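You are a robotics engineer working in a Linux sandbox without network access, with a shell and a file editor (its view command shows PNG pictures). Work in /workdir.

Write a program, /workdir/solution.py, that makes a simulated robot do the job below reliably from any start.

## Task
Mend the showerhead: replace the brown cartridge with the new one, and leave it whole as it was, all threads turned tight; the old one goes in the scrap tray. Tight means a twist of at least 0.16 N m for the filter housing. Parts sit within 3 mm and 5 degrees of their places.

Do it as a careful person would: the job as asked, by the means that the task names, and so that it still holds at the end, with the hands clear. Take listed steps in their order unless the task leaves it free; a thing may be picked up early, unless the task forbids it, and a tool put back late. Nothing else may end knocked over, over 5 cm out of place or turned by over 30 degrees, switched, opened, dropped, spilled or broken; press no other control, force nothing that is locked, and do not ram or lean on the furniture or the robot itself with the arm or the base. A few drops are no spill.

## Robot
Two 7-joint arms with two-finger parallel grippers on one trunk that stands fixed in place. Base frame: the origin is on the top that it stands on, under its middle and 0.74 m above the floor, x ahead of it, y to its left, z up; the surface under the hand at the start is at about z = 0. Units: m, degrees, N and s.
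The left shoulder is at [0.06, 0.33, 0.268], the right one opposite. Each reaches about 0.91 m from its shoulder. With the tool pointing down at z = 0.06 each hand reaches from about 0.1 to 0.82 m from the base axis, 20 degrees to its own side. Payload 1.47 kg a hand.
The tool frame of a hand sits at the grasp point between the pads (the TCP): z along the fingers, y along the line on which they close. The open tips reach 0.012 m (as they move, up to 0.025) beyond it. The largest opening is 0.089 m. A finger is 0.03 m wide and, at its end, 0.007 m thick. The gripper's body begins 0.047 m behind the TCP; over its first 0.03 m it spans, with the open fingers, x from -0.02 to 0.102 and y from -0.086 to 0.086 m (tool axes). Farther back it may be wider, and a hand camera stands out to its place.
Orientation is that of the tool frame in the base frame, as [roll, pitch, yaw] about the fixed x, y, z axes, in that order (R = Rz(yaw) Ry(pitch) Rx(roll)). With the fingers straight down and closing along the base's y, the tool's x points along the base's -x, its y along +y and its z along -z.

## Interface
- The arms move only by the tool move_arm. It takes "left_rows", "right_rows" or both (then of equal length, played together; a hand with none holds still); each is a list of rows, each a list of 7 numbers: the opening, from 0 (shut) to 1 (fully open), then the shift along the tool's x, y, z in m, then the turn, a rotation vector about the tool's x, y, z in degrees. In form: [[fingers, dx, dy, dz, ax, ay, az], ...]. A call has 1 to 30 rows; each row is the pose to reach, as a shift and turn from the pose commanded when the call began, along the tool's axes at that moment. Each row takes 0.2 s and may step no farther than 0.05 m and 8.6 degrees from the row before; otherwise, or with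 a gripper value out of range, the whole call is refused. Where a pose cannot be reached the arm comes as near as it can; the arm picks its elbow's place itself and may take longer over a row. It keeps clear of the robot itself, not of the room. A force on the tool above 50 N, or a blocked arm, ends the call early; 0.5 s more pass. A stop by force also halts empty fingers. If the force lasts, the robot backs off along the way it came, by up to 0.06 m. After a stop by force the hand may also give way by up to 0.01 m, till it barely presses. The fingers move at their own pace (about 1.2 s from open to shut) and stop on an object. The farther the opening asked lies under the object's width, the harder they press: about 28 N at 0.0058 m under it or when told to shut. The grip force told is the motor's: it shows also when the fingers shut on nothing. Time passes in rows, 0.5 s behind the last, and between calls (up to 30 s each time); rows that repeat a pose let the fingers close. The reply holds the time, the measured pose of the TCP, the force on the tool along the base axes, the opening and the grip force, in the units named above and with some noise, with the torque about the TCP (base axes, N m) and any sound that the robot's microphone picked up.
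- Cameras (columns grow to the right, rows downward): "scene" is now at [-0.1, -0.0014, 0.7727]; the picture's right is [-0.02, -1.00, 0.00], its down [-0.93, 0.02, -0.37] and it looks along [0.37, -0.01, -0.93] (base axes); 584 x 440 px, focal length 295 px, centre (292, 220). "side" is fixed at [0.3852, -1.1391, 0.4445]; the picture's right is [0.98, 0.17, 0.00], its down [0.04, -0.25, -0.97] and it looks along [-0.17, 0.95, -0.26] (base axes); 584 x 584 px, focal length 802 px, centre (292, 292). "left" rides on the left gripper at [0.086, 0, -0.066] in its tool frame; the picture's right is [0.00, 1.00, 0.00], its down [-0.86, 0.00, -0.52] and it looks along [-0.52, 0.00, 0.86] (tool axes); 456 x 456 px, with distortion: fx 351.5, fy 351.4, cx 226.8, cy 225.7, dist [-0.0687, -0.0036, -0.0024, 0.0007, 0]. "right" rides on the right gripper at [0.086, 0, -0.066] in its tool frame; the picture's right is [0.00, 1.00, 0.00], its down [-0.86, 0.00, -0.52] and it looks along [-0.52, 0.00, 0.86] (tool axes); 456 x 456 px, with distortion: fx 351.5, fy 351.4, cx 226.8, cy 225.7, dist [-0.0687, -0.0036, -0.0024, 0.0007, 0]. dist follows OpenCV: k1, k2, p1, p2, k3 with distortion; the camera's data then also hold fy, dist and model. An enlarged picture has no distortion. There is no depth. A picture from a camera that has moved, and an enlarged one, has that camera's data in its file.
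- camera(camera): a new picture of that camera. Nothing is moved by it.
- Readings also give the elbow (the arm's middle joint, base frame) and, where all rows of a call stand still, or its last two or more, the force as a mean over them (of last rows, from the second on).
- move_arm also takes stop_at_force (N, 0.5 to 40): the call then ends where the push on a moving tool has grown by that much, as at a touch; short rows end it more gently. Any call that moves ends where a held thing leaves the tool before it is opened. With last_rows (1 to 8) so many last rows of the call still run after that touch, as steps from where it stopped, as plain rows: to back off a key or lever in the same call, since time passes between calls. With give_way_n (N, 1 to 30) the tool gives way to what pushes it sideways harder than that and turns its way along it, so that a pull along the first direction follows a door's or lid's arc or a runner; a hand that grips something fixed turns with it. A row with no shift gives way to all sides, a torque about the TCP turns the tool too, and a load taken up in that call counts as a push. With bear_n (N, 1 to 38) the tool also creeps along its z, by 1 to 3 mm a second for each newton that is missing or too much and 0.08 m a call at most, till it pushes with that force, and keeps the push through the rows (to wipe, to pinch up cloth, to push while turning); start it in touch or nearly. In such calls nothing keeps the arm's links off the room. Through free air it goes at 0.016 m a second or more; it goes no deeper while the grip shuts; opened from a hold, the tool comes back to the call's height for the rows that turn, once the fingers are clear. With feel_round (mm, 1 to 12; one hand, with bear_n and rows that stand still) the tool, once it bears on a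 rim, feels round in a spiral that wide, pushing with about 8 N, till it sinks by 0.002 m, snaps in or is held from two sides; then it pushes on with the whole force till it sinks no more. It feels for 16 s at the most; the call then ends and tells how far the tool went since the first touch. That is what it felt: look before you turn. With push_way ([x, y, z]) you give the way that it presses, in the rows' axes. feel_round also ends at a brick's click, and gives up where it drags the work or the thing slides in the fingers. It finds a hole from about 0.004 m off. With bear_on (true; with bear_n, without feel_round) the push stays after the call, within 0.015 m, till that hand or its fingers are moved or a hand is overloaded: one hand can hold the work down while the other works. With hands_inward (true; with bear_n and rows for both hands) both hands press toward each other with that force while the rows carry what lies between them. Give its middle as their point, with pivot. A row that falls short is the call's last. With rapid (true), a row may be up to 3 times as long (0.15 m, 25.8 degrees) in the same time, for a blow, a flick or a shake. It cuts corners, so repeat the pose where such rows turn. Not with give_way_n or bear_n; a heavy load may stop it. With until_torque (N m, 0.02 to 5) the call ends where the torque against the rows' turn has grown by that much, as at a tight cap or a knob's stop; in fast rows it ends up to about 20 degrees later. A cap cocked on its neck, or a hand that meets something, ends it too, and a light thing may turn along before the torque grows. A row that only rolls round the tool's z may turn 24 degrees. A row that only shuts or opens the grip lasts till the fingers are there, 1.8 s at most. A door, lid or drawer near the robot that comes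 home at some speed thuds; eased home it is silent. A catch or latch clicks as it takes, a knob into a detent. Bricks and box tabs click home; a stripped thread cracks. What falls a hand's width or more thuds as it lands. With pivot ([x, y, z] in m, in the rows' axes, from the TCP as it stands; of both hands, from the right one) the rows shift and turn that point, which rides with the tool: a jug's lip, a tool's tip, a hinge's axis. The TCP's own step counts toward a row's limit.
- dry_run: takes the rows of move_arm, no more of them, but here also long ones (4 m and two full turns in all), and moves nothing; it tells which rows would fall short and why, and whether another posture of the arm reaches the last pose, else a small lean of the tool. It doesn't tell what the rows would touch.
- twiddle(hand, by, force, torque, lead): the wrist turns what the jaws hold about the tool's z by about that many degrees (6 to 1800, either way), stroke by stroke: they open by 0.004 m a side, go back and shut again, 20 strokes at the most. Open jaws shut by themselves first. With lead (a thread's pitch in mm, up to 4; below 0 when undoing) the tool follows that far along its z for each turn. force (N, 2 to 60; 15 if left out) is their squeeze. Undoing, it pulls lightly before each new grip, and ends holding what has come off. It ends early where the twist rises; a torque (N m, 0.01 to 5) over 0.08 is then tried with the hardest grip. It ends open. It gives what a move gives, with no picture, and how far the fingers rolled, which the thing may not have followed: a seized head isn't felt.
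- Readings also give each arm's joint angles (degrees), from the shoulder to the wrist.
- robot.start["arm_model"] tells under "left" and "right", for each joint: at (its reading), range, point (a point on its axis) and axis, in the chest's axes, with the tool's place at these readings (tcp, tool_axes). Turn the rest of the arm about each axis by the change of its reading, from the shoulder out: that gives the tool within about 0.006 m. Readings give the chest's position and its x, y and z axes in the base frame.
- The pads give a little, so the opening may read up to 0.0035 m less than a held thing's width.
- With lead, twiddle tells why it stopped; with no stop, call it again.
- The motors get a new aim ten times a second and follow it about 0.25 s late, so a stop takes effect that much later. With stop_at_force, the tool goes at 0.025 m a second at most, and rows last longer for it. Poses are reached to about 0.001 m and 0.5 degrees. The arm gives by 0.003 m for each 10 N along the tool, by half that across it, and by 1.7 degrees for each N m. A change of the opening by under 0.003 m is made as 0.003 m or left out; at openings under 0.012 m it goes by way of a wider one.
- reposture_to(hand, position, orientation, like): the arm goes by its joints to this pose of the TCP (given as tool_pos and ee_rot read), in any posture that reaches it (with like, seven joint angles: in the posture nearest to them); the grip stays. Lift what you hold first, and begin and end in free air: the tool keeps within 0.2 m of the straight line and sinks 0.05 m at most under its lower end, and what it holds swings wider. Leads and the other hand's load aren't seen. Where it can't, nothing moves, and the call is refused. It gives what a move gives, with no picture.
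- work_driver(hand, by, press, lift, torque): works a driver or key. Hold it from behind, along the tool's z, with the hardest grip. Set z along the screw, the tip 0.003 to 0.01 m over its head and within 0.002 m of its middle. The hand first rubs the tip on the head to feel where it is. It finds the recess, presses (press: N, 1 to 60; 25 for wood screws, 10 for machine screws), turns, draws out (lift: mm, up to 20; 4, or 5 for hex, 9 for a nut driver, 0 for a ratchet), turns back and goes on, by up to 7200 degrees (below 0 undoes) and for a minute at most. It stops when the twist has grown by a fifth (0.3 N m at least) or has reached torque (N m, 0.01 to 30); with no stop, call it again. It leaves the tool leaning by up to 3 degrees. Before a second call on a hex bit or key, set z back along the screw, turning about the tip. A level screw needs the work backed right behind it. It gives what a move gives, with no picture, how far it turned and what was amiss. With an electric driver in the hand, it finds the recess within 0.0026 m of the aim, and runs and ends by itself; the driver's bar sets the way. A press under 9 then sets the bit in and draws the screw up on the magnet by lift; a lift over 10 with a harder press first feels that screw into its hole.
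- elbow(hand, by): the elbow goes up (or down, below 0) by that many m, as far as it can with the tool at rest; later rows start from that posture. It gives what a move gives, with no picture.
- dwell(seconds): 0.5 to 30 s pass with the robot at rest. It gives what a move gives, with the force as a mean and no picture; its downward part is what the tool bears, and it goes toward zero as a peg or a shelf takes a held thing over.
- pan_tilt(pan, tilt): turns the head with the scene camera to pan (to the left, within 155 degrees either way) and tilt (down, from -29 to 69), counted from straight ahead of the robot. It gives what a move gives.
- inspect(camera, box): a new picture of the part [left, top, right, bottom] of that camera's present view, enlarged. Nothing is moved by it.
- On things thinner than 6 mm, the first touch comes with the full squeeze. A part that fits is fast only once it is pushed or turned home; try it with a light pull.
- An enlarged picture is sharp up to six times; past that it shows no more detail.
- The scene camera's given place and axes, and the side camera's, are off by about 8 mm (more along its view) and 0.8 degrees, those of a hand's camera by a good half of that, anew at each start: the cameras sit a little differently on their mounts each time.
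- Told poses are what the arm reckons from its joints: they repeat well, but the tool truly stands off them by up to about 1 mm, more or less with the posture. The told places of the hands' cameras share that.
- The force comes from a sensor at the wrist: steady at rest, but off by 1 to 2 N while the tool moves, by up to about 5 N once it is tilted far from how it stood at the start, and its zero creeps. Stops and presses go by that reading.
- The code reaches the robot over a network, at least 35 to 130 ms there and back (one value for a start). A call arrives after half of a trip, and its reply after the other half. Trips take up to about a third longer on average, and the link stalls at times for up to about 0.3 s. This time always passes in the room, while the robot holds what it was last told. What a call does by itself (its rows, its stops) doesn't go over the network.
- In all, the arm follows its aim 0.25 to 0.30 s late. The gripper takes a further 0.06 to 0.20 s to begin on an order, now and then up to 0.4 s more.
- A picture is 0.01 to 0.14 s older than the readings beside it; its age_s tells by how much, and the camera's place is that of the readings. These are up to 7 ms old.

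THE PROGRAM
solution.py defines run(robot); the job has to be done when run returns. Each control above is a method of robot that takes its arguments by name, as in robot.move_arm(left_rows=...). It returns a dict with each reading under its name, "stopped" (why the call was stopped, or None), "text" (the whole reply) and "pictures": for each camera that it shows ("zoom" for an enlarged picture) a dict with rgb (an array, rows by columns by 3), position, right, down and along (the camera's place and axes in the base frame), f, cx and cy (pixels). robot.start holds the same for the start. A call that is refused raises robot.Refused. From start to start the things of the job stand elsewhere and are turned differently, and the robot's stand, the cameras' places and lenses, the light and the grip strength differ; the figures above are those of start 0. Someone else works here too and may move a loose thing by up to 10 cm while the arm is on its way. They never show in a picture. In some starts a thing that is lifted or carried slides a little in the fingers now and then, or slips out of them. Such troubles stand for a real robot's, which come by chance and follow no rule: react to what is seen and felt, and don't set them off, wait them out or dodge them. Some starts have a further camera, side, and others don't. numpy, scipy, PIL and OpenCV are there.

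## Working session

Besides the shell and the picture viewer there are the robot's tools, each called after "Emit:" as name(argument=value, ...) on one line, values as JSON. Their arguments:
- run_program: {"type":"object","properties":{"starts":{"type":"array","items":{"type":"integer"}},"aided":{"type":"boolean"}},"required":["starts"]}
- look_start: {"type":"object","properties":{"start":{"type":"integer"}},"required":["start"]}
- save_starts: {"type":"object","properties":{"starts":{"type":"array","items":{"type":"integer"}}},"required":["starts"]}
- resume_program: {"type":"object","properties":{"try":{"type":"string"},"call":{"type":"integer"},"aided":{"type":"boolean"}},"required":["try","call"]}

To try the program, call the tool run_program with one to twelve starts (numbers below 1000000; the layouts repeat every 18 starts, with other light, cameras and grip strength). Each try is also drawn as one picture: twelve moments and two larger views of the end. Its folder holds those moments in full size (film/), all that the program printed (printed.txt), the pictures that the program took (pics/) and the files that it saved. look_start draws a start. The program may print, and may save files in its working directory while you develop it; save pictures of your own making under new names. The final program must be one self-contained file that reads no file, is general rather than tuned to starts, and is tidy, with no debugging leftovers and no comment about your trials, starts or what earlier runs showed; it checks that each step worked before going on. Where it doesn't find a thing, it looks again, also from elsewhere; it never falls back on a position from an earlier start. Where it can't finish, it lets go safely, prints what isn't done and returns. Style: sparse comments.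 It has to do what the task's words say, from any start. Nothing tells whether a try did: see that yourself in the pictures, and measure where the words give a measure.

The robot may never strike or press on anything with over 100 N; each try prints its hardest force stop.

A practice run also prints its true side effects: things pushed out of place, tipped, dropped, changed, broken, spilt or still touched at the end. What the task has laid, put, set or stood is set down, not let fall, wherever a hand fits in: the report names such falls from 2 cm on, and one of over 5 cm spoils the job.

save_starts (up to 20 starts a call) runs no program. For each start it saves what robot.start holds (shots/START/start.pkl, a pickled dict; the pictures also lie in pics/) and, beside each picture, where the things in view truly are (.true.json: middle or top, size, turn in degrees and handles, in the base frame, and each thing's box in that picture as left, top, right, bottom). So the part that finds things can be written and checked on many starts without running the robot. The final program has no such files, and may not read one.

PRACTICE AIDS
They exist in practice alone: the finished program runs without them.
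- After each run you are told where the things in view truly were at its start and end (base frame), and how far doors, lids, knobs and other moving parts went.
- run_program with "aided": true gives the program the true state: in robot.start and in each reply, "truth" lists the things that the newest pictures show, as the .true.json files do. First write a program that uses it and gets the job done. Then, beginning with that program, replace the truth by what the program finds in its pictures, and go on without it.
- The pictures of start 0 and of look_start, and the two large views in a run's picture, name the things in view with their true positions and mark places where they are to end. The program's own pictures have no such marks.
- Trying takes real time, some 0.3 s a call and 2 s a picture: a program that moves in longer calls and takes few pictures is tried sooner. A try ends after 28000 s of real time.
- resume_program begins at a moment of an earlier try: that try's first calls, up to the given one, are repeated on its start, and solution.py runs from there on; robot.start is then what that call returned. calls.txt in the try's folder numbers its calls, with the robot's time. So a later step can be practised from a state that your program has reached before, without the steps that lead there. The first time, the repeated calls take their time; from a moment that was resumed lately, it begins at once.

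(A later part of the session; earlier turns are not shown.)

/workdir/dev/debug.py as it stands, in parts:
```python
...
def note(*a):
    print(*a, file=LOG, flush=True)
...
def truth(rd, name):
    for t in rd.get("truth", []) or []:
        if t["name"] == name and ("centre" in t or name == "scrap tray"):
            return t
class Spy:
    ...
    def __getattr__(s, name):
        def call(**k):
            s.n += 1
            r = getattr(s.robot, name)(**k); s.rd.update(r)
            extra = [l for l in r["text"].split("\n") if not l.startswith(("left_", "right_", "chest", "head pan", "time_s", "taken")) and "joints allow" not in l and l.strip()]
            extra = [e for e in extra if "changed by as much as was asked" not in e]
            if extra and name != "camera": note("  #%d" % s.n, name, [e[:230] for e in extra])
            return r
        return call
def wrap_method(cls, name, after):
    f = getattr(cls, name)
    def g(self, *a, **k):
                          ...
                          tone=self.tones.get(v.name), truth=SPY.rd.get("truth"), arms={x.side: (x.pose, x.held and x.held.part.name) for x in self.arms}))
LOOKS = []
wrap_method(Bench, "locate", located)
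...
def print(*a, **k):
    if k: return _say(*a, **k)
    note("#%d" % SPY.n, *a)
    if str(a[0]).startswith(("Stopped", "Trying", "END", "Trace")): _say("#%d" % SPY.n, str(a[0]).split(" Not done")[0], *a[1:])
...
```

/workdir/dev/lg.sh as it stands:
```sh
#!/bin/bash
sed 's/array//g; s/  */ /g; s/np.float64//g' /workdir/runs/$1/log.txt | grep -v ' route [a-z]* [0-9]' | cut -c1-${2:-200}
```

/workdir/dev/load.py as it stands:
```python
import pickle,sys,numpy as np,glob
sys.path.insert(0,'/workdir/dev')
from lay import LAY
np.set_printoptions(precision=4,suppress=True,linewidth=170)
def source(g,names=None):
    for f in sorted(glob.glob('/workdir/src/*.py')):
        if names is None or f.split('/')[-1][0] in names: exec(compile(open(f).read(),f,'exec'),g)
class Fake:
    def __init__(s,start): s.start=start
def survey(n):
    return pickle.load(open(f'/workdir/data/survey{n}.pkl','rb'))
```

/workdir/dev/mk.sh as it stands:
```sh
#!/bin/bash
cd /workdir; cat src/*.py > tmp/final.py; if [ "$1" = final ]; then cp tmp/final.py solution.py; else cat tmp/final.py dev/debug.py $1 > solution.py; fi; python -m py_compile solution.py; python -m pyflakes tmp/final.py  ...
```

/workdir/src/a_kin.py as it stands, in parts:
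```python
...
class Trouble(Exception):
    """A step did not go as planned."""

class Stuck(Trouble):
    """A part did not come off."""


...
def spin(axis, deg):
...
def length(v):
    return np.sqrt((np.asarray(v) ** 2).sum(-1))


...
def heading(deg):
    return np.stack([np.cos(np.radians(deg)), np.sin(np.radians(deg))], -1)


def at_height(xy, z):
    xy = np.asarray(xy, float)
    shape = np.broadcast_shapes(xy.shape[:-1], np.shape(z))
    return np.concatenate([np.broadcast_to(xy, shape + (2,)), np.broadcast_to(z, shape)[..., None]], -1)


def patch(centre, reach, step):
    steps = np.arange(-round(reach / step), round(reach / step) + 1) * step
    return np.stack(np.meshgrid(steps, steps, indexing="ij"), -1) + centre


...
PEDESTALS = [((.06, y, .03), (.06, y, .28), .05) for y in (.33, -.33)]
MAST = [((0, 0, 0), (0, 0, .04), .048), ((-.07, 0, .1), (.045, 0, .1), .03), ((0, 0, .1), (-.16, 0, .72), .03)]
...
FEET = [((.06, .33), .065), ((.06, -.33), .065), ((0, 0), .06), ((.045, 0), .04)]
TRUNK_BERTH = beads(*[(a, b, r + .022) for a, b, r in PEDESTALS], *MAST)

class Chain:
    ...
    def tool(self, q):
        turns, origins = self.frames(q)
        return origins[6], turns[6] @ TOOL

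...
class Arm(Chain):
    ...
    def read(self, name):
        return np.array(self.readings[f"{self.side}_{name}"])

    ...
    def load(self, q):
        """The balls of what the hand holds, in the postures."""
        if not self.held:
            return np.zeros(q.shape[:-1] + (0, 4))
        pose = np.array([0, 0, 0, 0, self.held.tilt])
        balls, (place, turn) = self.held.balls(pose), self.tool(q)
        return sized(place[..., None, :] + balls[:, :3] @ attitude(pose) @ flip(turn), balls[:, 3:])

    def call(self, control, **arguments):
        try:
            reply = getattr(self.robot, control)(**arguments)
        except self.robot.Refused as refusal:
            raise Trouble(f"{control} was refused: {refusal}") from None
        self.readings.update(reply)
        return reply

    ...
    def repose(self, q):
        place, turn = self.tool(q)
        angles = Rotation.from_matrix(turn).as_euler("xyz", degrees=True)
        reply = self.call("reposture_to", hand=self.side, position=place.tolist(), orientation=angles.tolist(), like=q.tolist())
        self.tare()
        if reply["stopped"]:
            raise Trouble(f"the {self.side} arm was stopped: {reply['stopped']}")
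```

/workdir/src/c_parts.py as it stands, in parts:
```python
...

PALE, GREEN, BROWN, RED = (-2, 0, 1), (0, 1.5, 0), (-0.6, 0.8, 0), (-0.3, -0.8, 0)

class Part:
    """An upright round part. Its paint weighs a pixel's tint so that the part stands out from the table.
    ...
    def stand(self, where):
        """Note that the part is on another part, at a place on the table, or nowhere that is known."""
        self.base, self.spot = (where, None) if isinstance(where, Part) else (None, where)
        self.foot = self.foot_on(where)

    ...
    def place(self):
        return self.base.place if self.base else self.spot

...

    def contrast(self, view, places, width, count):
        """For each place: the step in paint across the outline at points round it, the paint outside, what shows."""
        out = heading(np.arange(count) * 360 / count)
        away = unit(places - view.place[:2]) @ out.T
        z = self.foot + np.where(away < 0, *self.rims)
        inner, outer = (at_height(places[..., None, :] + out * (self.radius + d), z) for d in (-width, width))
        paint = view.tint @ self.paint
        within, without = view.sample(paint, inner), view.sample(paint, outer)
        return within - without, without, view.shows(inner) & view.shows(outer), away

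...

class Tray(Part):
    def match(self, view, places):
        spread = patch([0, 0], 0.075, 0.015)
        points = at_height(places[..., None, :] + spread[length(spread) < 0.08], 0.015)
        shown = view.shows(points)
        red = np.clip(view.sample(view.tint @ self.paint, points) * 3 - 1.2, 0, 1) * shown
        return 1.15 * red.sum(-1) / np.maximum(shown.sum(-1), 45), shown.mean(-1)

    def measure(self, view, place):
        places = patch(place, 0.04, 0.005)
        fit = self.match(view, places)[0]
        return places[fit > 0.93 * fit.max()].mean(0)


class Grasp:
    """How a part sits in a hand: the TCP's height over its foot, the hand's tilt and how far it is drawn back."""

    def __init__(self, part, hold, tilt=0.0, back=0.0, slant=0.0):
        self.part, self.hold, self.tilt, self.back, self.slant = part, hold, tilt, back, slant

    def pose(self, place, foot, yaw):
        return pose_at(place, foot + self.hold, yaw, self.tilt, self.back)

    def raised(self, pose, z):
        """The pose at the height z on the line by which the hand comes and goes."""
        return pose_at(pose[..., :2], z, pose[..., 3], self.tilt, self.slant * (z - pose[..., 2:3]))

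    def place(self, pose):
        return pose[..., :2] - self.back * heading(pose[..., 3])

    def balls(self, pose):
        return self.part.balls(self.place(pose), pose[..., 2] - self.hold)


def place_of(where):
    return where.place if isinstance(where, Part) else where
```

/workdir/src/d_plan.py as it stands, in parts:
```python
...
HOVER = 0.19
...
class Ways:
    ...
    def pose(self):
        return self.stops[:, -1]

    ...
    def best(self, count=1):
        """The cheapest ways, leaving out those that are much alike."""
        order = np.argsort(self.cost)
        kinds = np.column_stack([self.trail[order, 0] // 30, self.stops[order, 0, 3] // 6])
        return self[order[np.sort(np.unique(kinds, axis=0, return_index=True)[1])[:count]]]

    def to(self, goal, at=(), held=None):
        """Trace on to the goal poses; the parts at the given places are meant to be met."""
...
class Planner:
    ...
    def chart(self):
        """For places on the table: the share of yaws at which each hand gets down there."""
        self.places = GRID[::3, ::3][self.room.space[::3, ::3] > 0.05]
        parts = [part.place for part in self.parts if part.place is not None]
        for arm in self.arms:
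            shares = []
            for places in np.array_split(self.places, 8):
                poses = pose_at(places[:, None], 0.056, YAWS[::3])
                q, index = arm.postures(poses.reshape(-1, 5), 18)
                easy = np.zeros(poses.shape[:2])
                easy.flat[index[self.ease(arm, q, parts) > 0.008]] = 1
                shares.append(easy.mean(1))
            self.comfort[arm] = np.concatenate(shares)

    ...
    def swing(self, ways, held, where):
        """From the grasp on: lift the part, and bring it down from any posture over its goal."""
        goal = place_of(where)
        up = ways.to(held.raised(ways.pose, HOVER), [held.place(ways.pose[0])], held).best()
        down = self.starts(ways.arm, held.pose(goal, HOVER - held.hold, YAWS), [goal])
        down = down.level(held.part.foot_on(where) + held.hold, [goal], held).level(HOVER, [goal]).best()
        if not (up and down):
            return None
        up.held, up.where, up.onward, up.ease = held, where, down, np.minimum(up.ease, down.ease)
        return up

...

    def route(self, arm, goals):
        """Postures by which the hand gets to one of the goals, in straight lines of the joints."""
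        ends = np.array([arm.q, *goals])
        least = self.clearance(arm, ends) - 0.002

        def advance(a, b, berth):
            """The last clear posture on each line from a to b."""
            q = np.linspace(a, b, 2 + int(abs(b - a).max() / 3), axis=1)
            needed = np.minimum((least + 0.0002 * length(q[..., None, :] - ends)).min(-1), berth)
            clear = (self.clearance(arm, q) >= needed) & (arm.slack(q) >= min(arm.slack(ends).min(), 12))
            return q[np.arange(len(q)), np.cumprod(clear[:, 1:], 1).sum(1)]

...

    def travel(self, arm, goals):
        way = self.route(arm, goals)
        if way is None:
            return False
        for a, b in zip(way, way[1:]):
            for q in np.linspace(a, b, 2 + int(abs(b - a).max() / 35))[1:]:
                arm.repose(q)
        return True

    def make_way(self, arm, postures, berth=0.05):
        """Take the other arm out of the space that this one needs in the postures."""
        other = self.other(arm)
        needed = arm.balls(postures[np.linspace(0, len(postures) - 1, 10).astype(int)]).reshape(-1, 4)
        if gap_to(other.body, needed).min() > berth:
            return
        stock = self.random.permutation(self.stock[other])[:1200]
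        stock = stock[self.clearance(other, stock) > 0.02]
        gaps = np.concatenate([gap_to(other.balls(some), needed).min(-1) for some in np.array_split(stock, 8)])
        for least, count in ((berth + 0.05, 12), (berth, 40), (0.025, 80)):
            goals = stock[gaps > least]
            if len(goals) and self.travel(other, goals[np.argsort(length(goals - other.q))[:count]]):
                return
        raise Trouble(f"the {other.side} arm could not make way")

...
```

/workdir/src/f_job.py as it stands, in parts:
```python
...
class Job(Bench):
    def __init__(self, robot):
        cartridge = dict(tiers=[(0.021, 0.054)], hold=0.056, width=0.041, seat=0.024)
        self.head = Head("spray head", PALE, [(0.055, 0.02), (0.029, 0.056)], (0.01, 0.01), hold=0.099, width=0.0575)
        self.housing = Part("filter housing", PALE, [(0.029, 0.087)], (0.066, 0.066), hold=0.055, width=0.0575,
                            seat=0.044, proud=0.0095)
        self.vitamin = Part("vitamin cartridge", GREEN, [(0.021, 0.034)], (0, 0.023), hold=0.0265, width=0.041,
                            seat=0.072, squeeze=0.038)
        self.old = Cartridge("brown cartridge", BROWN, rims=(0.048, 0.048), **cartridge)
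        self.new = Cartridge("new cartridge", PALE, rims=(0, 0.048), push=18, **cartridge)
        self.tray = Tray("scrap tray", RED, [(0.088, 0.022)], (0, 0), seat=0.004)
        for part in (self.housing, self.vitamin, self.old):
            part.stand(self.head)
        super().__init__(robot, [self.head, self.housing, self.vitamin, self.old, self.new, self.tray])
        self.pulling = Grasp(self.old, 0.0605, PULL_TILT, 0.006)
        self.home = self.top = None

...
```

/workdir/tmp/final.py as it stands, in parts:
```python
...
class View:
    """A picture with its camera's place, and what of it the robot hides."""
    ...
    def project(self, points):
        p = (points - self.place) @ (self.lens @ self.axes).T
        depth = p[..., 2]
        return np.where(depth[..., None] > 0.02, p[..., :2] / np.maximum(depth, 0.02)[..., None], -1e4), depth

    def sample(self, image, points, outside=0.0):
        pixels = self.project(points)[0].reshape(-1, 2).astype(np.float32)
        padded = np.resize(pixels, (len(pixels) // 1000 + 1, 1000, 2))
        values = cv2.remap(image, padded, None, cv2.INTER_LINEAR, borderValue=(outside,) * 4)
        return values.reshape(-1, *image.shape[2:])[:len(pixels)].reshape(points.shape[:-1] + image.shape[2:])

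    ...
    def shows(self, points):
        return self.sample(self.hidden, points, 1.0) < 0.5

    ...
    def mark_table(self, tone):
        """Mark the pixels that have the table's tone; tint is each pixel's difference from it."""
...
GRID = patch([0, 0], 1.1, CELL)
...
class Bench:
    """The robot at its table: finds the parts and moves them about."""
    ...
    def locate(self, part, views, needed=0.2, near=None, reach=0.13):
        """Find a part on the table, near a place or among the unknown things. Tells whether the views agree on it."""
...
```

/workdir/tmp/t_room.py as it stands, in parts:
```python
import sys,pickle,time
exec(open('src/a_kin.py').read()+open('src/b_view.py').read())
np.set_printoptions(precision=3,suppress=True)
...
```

View /workdir/tmp/v.png

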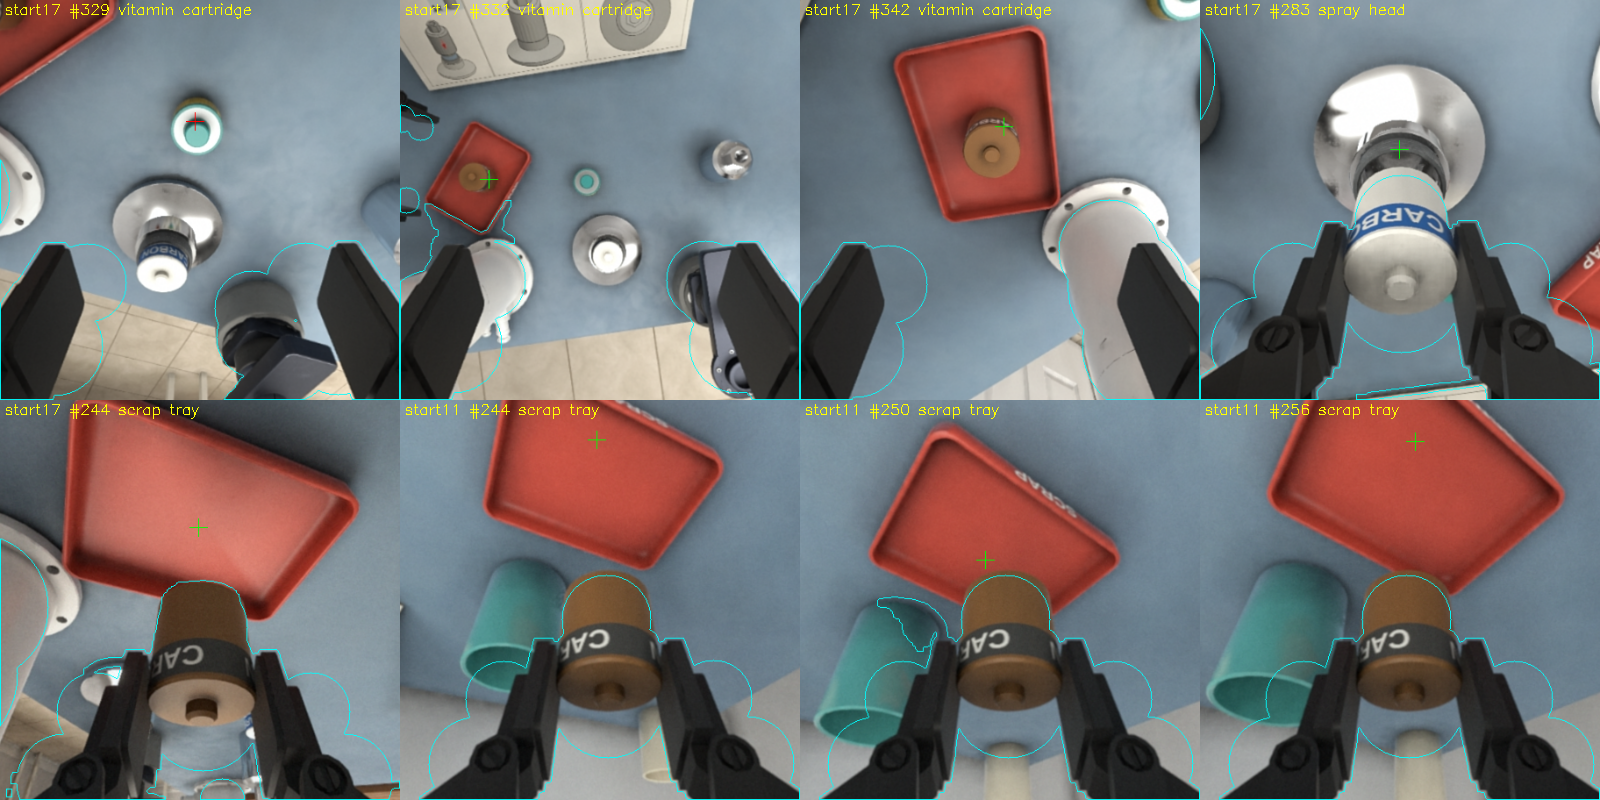

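```bash
cd /workdir && python - <<'EOF'
s=open('src/c_parts.py').read()
s=s.replace('''PALE, GREEN, BROWN, RED = (-2, 0, 1), (0, 1.5, 0), (-0.6, 0.8, 0), (-0.3, -0.8, 0)''',
'''PALE, GREEN, BROWN, RED = [(-2, 0, 1)], [(0, 1.5, 0)], [(-0.6, 0.8, 0)], [(-0.3, -0.8, 0)]''')
s=s.replace('''    def contrast(self, view, places, width, count):
        """For each''','''    def painted(self, view):
        return (view.tint @ self.paint.T).max(-1)

    def contrast(self, view, places, width, count):
        """For each''')
s=s.replace("        paint = view.tint @ self.paint\n","        paint = self.painted(view)\n")
a=s.index('class Tray(Part):'); b=s.index('class Grasp:')
s=s[:a]+'''class Vitamin(Part):
    """The vitamin cartridge with the strainer on it, told from the other cartridges by the strainer's green hub."""

    def match(self, view, places):
        fit, shown = super().match(view, places)
        hub = view.sample(view.tint[..., 1], at_height(places, self.foot + self.height))
        return fit * np.clip(hub * 8, 0, 1), shown


class Tray(Part):
    SIZE = np.array([0.075, 0.055])

    def redness(self, view, places):
        points = at_height(places, 0.018)
        return np.clip(view.sample(self.painted(view), points) * 3 - 1.2, 0, 1), view.shows(points)

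    def match(self, view, places):
        spread = patch([0, 0], 0.075, 0.015)
        red, shown = self.redness(view, places[..., None, :] + spread[length(spread) < 0.08])
        return 1.15 * (red * shown).sum(-1) / np.maximum(shown.sum(-1), 45), shown.mean(-1)

    def measure(self, view, place):
        """The middle of the rectangle that takes in the most red and the least else."""
        places, spread = patch(place, 0.15, 0.003), patch([0, 0], 0.096, 0.003)
        red, shown = self.redness(view, places)
        fit = np.max([cv2.filter2D((2 * red - 1) * shown, -1, np.float32((abs(spread @ turn[:2, :2]) < self.SIZE).all(-1)))
                      for turn in spin(2, np.arange(0, 180, 5))], 0)
        fit[length(places - place) > 0.06] = 0
        return places[fit >= 0.995 * fit.max()].mean(0)


'''+s[b:]
open('src/c_parts.py','w').write(s)
s=open('src/f_job.py').read()
s=s.replace('Part("vitamin cartridge", GREEN,','Vitamin("vitamin cartridge", GREEN + PALE,')
open('src/f_job.py','w').write(s)

s=open('src/a_kin.py').read()
s=s.replace('''class Stuck(Trouble):''','''class Refusal(Trouble):
    """The robot would not make a move."""


class Stuck(Trouble):''')
s=s.replace('raise Trouble(f"{control} was refused','raise Refusal(f"{control} was refused')
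s=s.replace("for a, b, r in PEDESTALS], *MAST)","for a, b, r in PEDESTALS], *MAST, ((-.15, 0, .77), (-.12, 0, .77), .13))")
open('src/a_kin.py','w').write(s)

s=open('src/d_plan.py').read()
a=s.index('    def travel(self'); b=s.index('    def make_way(self')
s=s[:a]+'''    def travel(self, arm, goals):
        """Go to one of the goals, round the postures that the robot refuses. Tells whether there was a route."""
        barred = []
        while len(barred) < 6 and (way := self.route(arm, goals, barred)):
            stages = [q for a, b in zip(way, way[1:]) for q in np.linspace(a, b, 2 + int(abs(b - a).max() / 35))[1:]]
            try:
                for q in stages:
                    arm.repose(q)
                return True
            except Refusal:
                barred += [q, (q + arm.q) / 2]
        return False

'''+s[b:]
s=s.replace("def route(self, arm, goals):","def route(self, arm, goals, barred):")
s=s.replace('''            return q[np.arange(len(q)), np.cumprod''','''            clear &= q[..., 0] * 0 + arm.tool(q)[0][..., 2] < 0.6
            for posture in barred:
                clear &= length(q - posture) > 7
            return q[np.arange(len(q)), np.cumprod'''.replace("q[..., 0] * 0 + ",""))
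s=s.replace('''        up = ways.to(held.raised(ways.pose, HOVER), [held.place(ways.pose[0])], held).best()
''','''        up = ways.best() if ways.pose[0, 2] > HOVER - 0.01 else ways.to(held.raised(ways.pose, HOVER), [source], held).best()
''').replace('''        goal = place_of(where)
        up =''','''        source, goal = held.place(ways.pose[0]), place_of(where)
        up =''')
open('src/d_plan.py','w').write(s)

s=open('dev/debug.py').read()
s=s.replace('''            r = getattr(s.robot, name)(**k); s.rd.update(r)
''','''            try:
                r = getattr(s.robot, name)(**k); s.rd.update(r)
            except s.Refused as e:
                note("#%d REFUSED" % s.n, name, str(e)[:80], k.get("hand"), "L", s.rd["left_joint angles"], "R", s.rd["right_joint angles"], "like", np.round(k.get("like", 0), 1).tolist()); raise
            if name == "reposture_to":
                off = abs(np.array(r[k["hand"] + "_joint angles"]) - k["like"]).max()
                if off > 15: note("#%d OFF" % s.n, k["hand"], round(off), r[k["hand"] + "_joint angles"], np.round(k["like"]))
''')
s=s.replace('''LOOKS = []''','''    for arm in self.arms:
        tr = arm.held and truth(SPY.rd, arm.held.part.name)
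        if tr:
            d = np.array(tr["centre"]) - arm.place; c, s_ = heading(arm.pose[3])
            note("     held", arm.held.part.name, "back,side,z", (1000 * np.array([d[0] * c + d[1] * s_, d[1] * c - d[0] * s_, d[2]])).round(1), "tilt", tr.get("tilt"))
LOOKS = []''')
open('dev/debug.py','w').write(s)
EOF
cat > dev/relook.py <<'EOF'
"""re-run locate on saved looks: python dev/relook.py 'glob' [part name]"""
from load import *
import glob
g=globals(); source(g)
class Bare(Job):
    def __init__(s):
        orig=Bench.__init__; Bench.__init__=lambda self,r,parts:setattr(self,'parts',parts); Job.__init__(s,None); Bench.__init__=orig
        s.room=type('R',(),dict(top=np.ones(GRID.shape[:2],bool)))
def view_of(l):
    name,K,pl,ax=l['cam']; v=View(name,dict(f=K[0,0],fy=K[1,1],cx=K[0,2],cy=K[1,2],position=pl,right=ax[0],down=ax[1],along=ax[2],rgb=l['rgb']))
    v.hidden=np.float32(np.unpackbits(l['hidden'])[:v.hidden.size].reshape(v.hidden.shape)); v.mark_table(l['tone']); return v
def true_of(l,name):
    for t in l['truth'] or []:
        if t['name']==name and ('centre' in t or name=='scrap tray'): return np.array(t.get('centre') or t['top']),t
    return None,None
if __name__=='__main__':
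    rng=np.random.default_rng(0)
    for f in sorted(glob.glob(f'/workdir/runs/{sys.argv[1]}/looks.pkl')):
        out=[]
        for l in pickle.load(open(f,'rb')):
            for name in ([sys.argv[2]] if len(sys.argv)>2 else [l['name']]):
                if len(sys.argv)<4 and name!=l['name']: continue
                c,t=true_of(l,name)
                if c is None or l['tone'] is None: continue
                b=Bare(); part=[p for p in b.parts if p.name==name][0]
                if name not in('spray head','scrap tray') and c[2]>part.height*0.6: continue
                v=view_of(l)
                if not v.shows(at_height(c[:2],part.height)) and name!='spray head': continue
                for p in b.parts: p.stand(None)
                near=c[:2]+rng.normal(0,0.003,2); part.stand(near); ok=b.locate(part,[v],near=near)
                e=(part.place-c[:2])*1000
                out.append('#%d z%.2f %s'%(l['n'],v.place[2],'%.1f'%length(e) if ok else 'MISS'))
        print(f.split('/')[-2],'; '.join(out)[:1500])
EOF
cd dev; python relook.py '0[23][09]_*' 'scrap tray' all; python relook.py '0[23][09]_*' 'vitamin cartridge' all;  python relook.py '0[23][09]_*' 'filter housing' all
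```

```text
029_start11 #197 z0.23 6.5; #203 z0.23 5.7; #249 z0.22 4.4
030_start11 #196 z0.23 6.0; #208 z0.23 6.1; #244 z0.23 0.4; #250 z0.19 1.7; #256 z0.19 1.5; #263 z0.19 1.7; #272 z0.19 1.8; #282 z0.19 2.4; #288 z0.19 2.1; #294 z0.19 1.8; #300 z0.19 0.8; #308 z0.19 1.6; #317 z0.19 1.9; #324 z0.19 1.7; #328 z0.19 1.1; #336 z0.19 2.7; #345 z0.19 1.5; #353 z0.19 1.7; #361 z0.19 2.1; #370 z0.19 0.5; #376 z0.19 1.1; #382 z0.19 1.6; #389 z0.19 1.4; #395 z0.19 1.8; #402 z0.19 1.1; #410 z0.19 2.3; #416 z0.19 2.5; #425 z0.19 0.6; #433 z0.19 1.3; #440 z0.19 0.8; #446 z0.19 2.1; #453 z0.19 0.9; #461 z0.19 1.6; #471 z0.19 1.7; #480 z0.19 1.6; #487 z0.19 2.3; #494 z0.19 2.2; #502 z0.19 0.6; #510 z0.19 1.9; #517 z0.19 1.8; #524 z0.19 1.4; #531 z0.19 1.2
030_start17 #126 z0.26 1.3; #129 z0.23 1.7; #244 z0.17 2.1; #332 z0.50 2.5; #342 z0.26 2.4; #346 z0.13 1.0; #363 z0.19 MISS; #369 z0.48 30.6; #374 z0.45 43.1; #388 z0.19 MISS; #393 z0.48 30.4; #397 z0.45 45.4; #407 z0.19 MISS; #418 z0.19 MISS; #423 z0.48 30.4; #427 z0.45 43.1; #438 z0.19 MISS; #443 z0.48 31.9; #447 z0.45 43.0; #460 z0.19 MISS; #465 z0.48 31.0; #469 z0.45 43.4; #479 z0.19 MISS; #483 z0.48 30.9; #487 z0.45 42.8; #503 z0.19 MISS; #507 z0.48 30.6; #511 z0.45 44.7; #524 z0.19 MISS; #531 z0.48 31.9; #535 z0.45 44.6; #546 z0.19 MISS; #551 z0.48 30.9; #555 z0.45 44.1; #571 z0.19 MISS; #576 z0.48 30.2; #580 z0.45 43.7; #594 z0.19 MISS; #602 z0.19 MISS; #606 z0.48 31.9; #610 z0.45 44.8; #619 z0.19 MISS; #624 z0.48 30.5; #628 z0.45 45.1; #640 z0.19 MISS; #644 z0.48 32.7; #648 z0.45 44.1; #660 z0.19 MISS; #666 z0.48 30.3; #670 z0.45 43.9; #679 z0.19 MISS; #681 z0.47 34.1; #685 z0.52 5.1; #690 z0.39 40.6; #692 z0.42 58.6; #718 z0.19 MISS; #721 z0.48 32.5; #725 z0.45 43.3; #736 z0.19 MISS; #741 z0.48 30.5; #745 z0.45 42.7; #758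 z0.19 MISS; #763 z0.48 19.4; #767 z0.45 42.8; #783 z0.19 MISS; #791 z0.19 MISS; #796 z0.48 20.1; #800 z0.45 43.5; #814 z0.19 MISS; #819 z0.48 30.0; #823 z0.45 41.8; #834 z0.19 MISS
030_start7 #146 z0.26 9.5; #149 z0.23 11.7
029_start11 
030_start11 #196 z0.23 1.9; #208 z0.23 2.2
030_start17 #268 z0.26 1.6; #271 z0.16 1.2; #308 z0.26 0.9; #329 z0.26 1.8; #369 z0.48 MISS; #374 z0.45 4.5; #393 z0.48 MISS; #397 z0.45 2.4; #423 z0.48 MISS; #427 z0.45 3.4; #443 z0.48 MISS; #447 z0.45 2.6; #465 z0.48 MISS; #469 z0.45 4.0; #483 z0.48 MISS; #487 z0.45 4.4; #507 z0.48 MISS; #511 z0.45 2.6; #531 z0.48 MISS; #535 z0.45 2.9; #551 z0.48 MISS; #555 z0.45 4.4; #576 z0.48 MISS; #580 z0.45 2.7; #606 z0.48 MISS; #610 z0.45 2.8; #624 z0.48 MISS; #628 z0.45 2.8; #644 z0.48 MISS; #648 z0.45 2.8; #666 z0.48 MISS; #670 z0.45 3.1; #681 z0.47 2.4; #685 z0.52 MISS; #690 z0.39 1.3; #692 z0.42 1.8; #721 z0.48 MISS; #725 z0.45 4.4; #741 z0.48 MISS; #745 z0.45 4.7; #763 z0.48 MISS; #767 z0.45 3.0; #796 z0.48 MISS; #800 z0.45 2.7; #819 z0.48 MISS; #823 z0.45 4.2
030_start7 #220 z0.23 2.2; #226 z0.23 0.8
029_start11 #156 z0.26 3.5
030_start11 #164 z0.21 MISS
030_start17 #332 z0.50 2.5; #369 z0.48 3.1; #374 z0.45 3.1; #393 z0.48 2.7; #397 z0.45 2.9; #423 z0.48 2.5; #427 z0.45 3.2; #443 z0.48 2.8; #447 z0.45 3.1; #465 z0.48 2.5; #469 z0.45 3.4; #483 z0.48 3.0; #487 z0.45 3.4; #507 z0.48 2.8; #511 z0.45 3.2; #531 z0.48 3.0; #535 z0.45 3.4; #551 z0.48 2.9; #555 z0.45 3.0; #576 z0.48 2.7; #580 z0.45 3.4; #606 z0.48 2.9; #610 z0.45 3.0; #624 z0.48 3.0; #628 z0.45 3.2; #644 z0.48 3.0; #648 z0.45 3.3; #666 z0.48 3.0; #670 z0.45 3.1; #681 z0.47 3.5; #690 z0.39 3.9; #692 z0.42 6.6; #721 z0.48 2.7; #725 z0.45 2.9; #741 z0.48 2.6; #745 z0.45 3.0; #763 z0.48 2.8; #767 z0.45 3.5; #796 z0.48 3.3; #800 z0.45 2.9; #819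 z0.48 2.5; #823 z0.45 3.2
030_start7 #220 z0.23 MISS; #226 z0.23 108.3
```

```bash
cd /workdir && dev/mk.sh
```

```text
1534 tmp/final.py
```

Emit:
run_program(starts=[17,7], aided=true)

```text
start 17: the program ran to its end; ended at 1268 s after 1130 calls; force stops 0; side effects: sf housing is still touched; picture: runs/031_start17/film.png
truly, at the start (base frame, m): spray head middle [0.079, 0.144, 0.028], turned -123.0 degrees; new cartridge middle [0.216, 0.087, 0.027], turned 152.0 degrees; filter housing middle [0.079, 0.144, 0.088], turned -123.0 degrees; scrap tray top [0.219, 0.329, 0.004], turned -38.0 degrees; leaflet middle [0.474, 0.186, 0.133], turned -89.0 degrees; pen pot middle [0.365, 0.53, 0.05], turned -97.0 degrees; scrap tray middle [0.219, 0.329, 0.011], turned -38.0 degrees
truly, at the end (base frame, m): spray head middle [0.08, 0.146, 0.028], turned -120.0 degrees; new cartridge middle [0.08, 0.146, 0.051], turned -172.0 degrees; vitamin cartridge middle [0.081, 0.145, 0.084], turned -144.0 degrees; filter housing middle [0.083, 0.145, 0.143], turned 119.0 degrees; brown cartridge middle [0.218, 0.329, 0.031], turned -59.0 degrees; scrap tray top [0.219, 0.329, 0.004], turned -38.0 degrees; scrap tray middle [0.219, 0.329, 0.011], turned -38.0 degrees; leaflet middle [0.474, 0.186, 0.133], turned -89.0 degrees
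#549 Trying again: the filter housing would not go to its place.
#641 Trying again: the filter housing would not go to its place.
#726 Trying again: the filter housing would not go to its place.
#810 Trying again: the filter housing would not go to its place.
#896 Trying again: the filter housing would not go to its place.
#972 Trying again: the filter housing would not go to its place.
#1048 Trying again: the filter housing would not go to its place.
#1128 Trying again: the filter housing would not go to its place.
#1130 Stopped: the filter housing could not be moved.

start 7: the program ran to its end; ended at 714 s after 538 calls; force stops 0; side effects: none; picture: runs/031_start7/film.png
truly, at the start (base frame, m): spray head middle [0.128, 0.04, 0.028], turned 108.0 degrees; new cartridge middle [0.046, 0.152, 0.027], turned -88.0 degrees; filter housing middle [0.128, 0.04, 0.088], turned 108.0 degrees; scrap tray top [0.079, -0.189, 0.004], turned 87.0 degrees
truly, at the end (base frame, m): spray head middle [0.13, 0.041, 0.028], turned 114.0 degrees; new cartridge middle [0.13, 0.041, 0.051], turned -102.0 degrees; filter housing middle [0.13, 0.041, 0.088], turned -106.0 degrees; brown cartridge middle [0.077, -0.19, 0.031], turned -104.0 degrees; scrap tray top [0.079, -0.189, 0.004], turned 87.0 degrees; scrap tray middle [0.079, -0.189, 0.011], turned 87.0 degrees; leaflet middle [-0.184, 0.104, 0.133], turned 91.0 degrees; pen pot middle [-0.115, -0.18, 0.05], turned 83.0 degrees
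#283 Trying again: the new cartridge has moved.
```

```bash
cd /workdir; dev/lg.sh 031_start7 170 | awk '/pulled/{p=1} p' | grep -v 'transfer\|begin' | head -60; echo; dev/lg.sh 031_start17 170 | awk '/ home/{p=1} p' | grep -v 'transfer\|begin' | head -40
```

```text
#240 pulled [ 0.1 0. -0.4] [-0.4 -0.4 7.6] 0.0412
#253 locate scrap tray left True [ 0.081 -0.19 ] err [ 2. -1.] z 0.223 None
 held brown cartridge back,side,z [ -8.3 0.2 -33.9] tilt 0
#261 landed brown cartridge 0.0 [-0.5 0.7 3.3]
#279 locate new cartridge right True [0.0458 0.1522] err [-0.2 0.2] z 0.262 0
#283 locate new cartridge right True [-0.0066 0.1466] err [-1.6 -0.4] z 0.166 0
#283 Trying again: the new cartridge has moved.
#294 locate new cartridge right True [-0.0064 0.147 ] err [-1.4 0. ] z 0.260 0
#298 locate new cartridge right True [-0.0066 0.1468] err [-1.6 -0.2] z 0.166 0
#312 locate spray head right True [0.128 0.0392] err [-1. 0.2] z 0.197 0
 held new cartridge back,side,z [ 0.9 0.4 -28.7] tilt 1
#329 landed new cartridge 0.2 [ 0.9 -6.2 19.1]
#338 locate spray head right True [0.1276 0.039 ] err [-1.4 -0. ] z 0.262 0
#346 home 0.1023 [ 0.6 -5.6 18.9]
#353 locate vitamin cartridge right True [0.2472 0.069 ] err [-0.8 1. ] z 0.260 0
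#355 locate vitamin cartridge right True [0.248 0.069] err [-0. 1.] z 0.138 0
#371 locate spray head right True [0.128 0.0394] err [-1. 0.4] z 0.189 0
 held vitamin cartridge back,side,z [ -0.9 -0.3 -14.1] tilt 1
#378 landed vitamin cartridge 0.6 [1.6 0.2 2.7]
#387 locate filter housing right True [ 0.2201 -0.0784] err [1.1 0.6] z 0.261 0
#391 locate filter housing right True [ 0.2203 -0.0784] err [1.3 0.6] z 0.183 0
#403 locate spray head right True [0.128 0.0392] err [-1. 0.2] z 0.246 0
 held filter housing back,side,z [ -1.6 0.2 -11.6] tilt 0
#410 landed filter housing 11.4 [ 0.3 -0.9 3.5]
#421 locate spray head right True [0.1288 0.0394] err [-0.2 0.4] z 0.261 0
#423 locate spray head right True [0.129 0.0392] err [-0. 0.2] z 0.231 0
 #515 move_arm ['stopped in row 12 (right hand): the torque grew by the amount asked; the commanded pose is now the measured one']
#515 snug 11 75 -0.09
#531 tight 0.1 18 0.55 [ 1.9 -1.9 17.7]

#377 home 0.1026 [ 0.3 -6.9 18.4]
#387 locate vitamin cartridge right True [0.1903 0.1572] err [ 0.3 -1.8] z 0.259 0
#389 locate vitamin cartridge right True [0.1897 0.157 ] err [-0.3 -2. ] z 0.135 0
#405 locate spray head right True [0.0802 0.1438] err [ 0.2 -1.2] z 0.188 0
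 held vitamin cartridge back,side,z [ 1.9 0.6 -13.9] tilt 0
#411 landed vitamin cartridge 3.1 [-1. 2.2 2.5]
#421 locate spray head right True [0.08 0.144] err [ 0. -1.] z 0.188 0
 held vitamin cartridge back,side,z [ 2. 0.8 -14.4] tilt 0
#429 landed vitamin cartridge 0.1 [-0.3 1.4 2.5]
#437 REFUSED reposture_to it found no way there; nothing moved left L [104.9, -51.3, -32.2, 141.9, 115.8, -34.6, -39.0] R [34.8, 5.3, 54.0, 119.6, -4.8, 57.5, 67.2] like 
#449 locate filter housing right True [ 0.1922 -0.0513] err [ 1.2 -1.3] z 0.259 0
#453 locate filter housing right True [ 0.1924 -0.0511] err [ 1.4 -1.1] z 0.181 0
#469 locate spray head right True [0.0802 0.1446] err [ 0.2 -0.4] z 0.245 0
 held filter housing back,side,z [ -2.7 -0.2 -15.1] tilt 1
#478 landed filter housing 15.5 [-0.1 1.4 3.2]
#487 locate spray head right True [0.08 0.1448] err [ 0. -0.2] z 0.294 0
 held filter housing back,side,z [ -2.7 -1.2 -14.8] tilt 1
#494 landed filter housing 15.4 [ 0.1 -0.8 3.8]
#505 locate spray head right True [0.08 0.1446] err [ 0. -0.4] z 0.245 0
 held filter housing back,side,z [ -2.4 -0.6 -14.2] tilt 1
#513 landed filter housing 15.3 [-0.2 1.3 3.2]
#524 locate spray head right True [0.0802 0.1446] err [ 0.2 -0.4] z 0.245 0
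 held filter housing back,side,z [ -2.2 -0.4 -14.9] tilt 1
#530 landed filter housing 15.2 [-0.4 -1. 3.3]
#539 locate spray head right True [0.0802 0.145 ] err [0.2 0. ] z 0.244 0
 held filter housing back,side,z [ -2.5 -0.3 -14.9] tilt 1
#546 landed filter housing 15.2 [-0.3 1.1 3. ]
#549 Trying again: the filter housing would not go to its place.
#558 locate spray head right True [0.0802 0.1448] err [ 0.2 -0.2] z 0.246 0
 held filter housing back,side,z [ -2.3 -0.2 -15.2] tilt 0
#565 landed filter housing 15.2 [ 0. -1.1 3.3]
#574 locate spray head right True [0.0804 0.145 ] err [0.4 0. ] z 0.245 0
 held filter housing back,side,z [ -3.1 -0.4 -14.9] tilt 0
#583 landed filter housing 15.1 [0.3 1.3 3. ]
#593 locate spray head right True [0.0804 0.1448] err [ 0.4 -0.2] z 0.245 0
 held filter housing back,side,z [ -2.2 -0.5 -14.8] tilt 0
#600 landed filter housing 15.2 [0.4 0.8 2.6]
#610 locate spray head right True [0.0802 0.1452] err [0.2 0.2] z 0.244 0
 held filter housing back,side,z [ -2.8 0.1 -14.2] tilt 0
#617 landed filter housing 15.4 [ 0.3 -0.8 3.3]
```

```bash
cd /workdir/dev && cat > ../tmp/l1.py <<'EOF'
import sys; sys.path.insert(0,'/workdir/dev')
from relook import *
ims=[]
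for run,n,name,rings in [('031_start7',387,'filter housing',((.029,0),(.029,.066),(.029,.06))),('031_start7',391,'filter housing',((.029,0),(.029,.066),(.029,.06))),('031_start17',449,'filter housing',((.029,0),(.029,.066),(.029,.06))),('031_start17',453,'filter housing',((.029,0),(.029,.066),(.029,.06))),
   ('031_start7',353,'vitamin cartridge',((.021,0),(.021,.023),(.021,.027))),('031_start7',355,'vitamin cartridge',((.021,0),(.021,.023),(.021,.027))),('031_start17',387,'vitamin cartridge',((.021,0),(.021,.023),(.021,.027))),('031_start17',389,'vitamin cartridge',((.021,0),(.021,.023),(.021,.027)))]:
    l=[l for l in pickle.load(open(f'/workdir/runs/{run}/looks.pkl','rb')) if l['n']==n][0]; v=view_of(l); c,t=true_of(l,name)
    u=v.project(at_height(c[:2],rings[1][1]/2))[0]; w=int(0.05*350/length(v.place-c))+12; k=400/(2*w)
    M=np.float32([[k,0,-(u[0]-w)*k],[0,k,-(u[1]-w)*k]]); im=cv2.warpAffine(l['rgb'][...,::-1].copy(),M,(400,400),flags=cv2.INTER_CUBIC)
    for (r,z),col in zip(rings,((0,255,0),(0,0,255),(0,255,255))):
        for p in v.project(at_height(c[:2]+r*heading(np.arange(0,360,10.)),z))[0]: cv2.circle(im,tuple(int(x) for x in M@[*p,1]),1,col,-1)
    ims.append(im)
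cv2.imwrite('/workdir/tmp/v.png',np.vstack([np.hstack(ims[:4]),np.hstack(ims[4:])]))
EOF
python ../tmp/l1.py; grep REFUSED ../runs/031_start*/log.txt | cut -c1-330
```

```text
../runs/031_start17/log.txt:#437 REFUSED reposture_to it found no way there; nothing moved left L [104.9, -51.3, -32.2, 141.9, 115.8, -34.6, -39.0] R [34.8, 5.3, 54.0, 119.6, -4.8, 57.5, 67.2] like [109.9, -44.4, -27.6, 137.6, 90.7, -9.0, -32.7]
```

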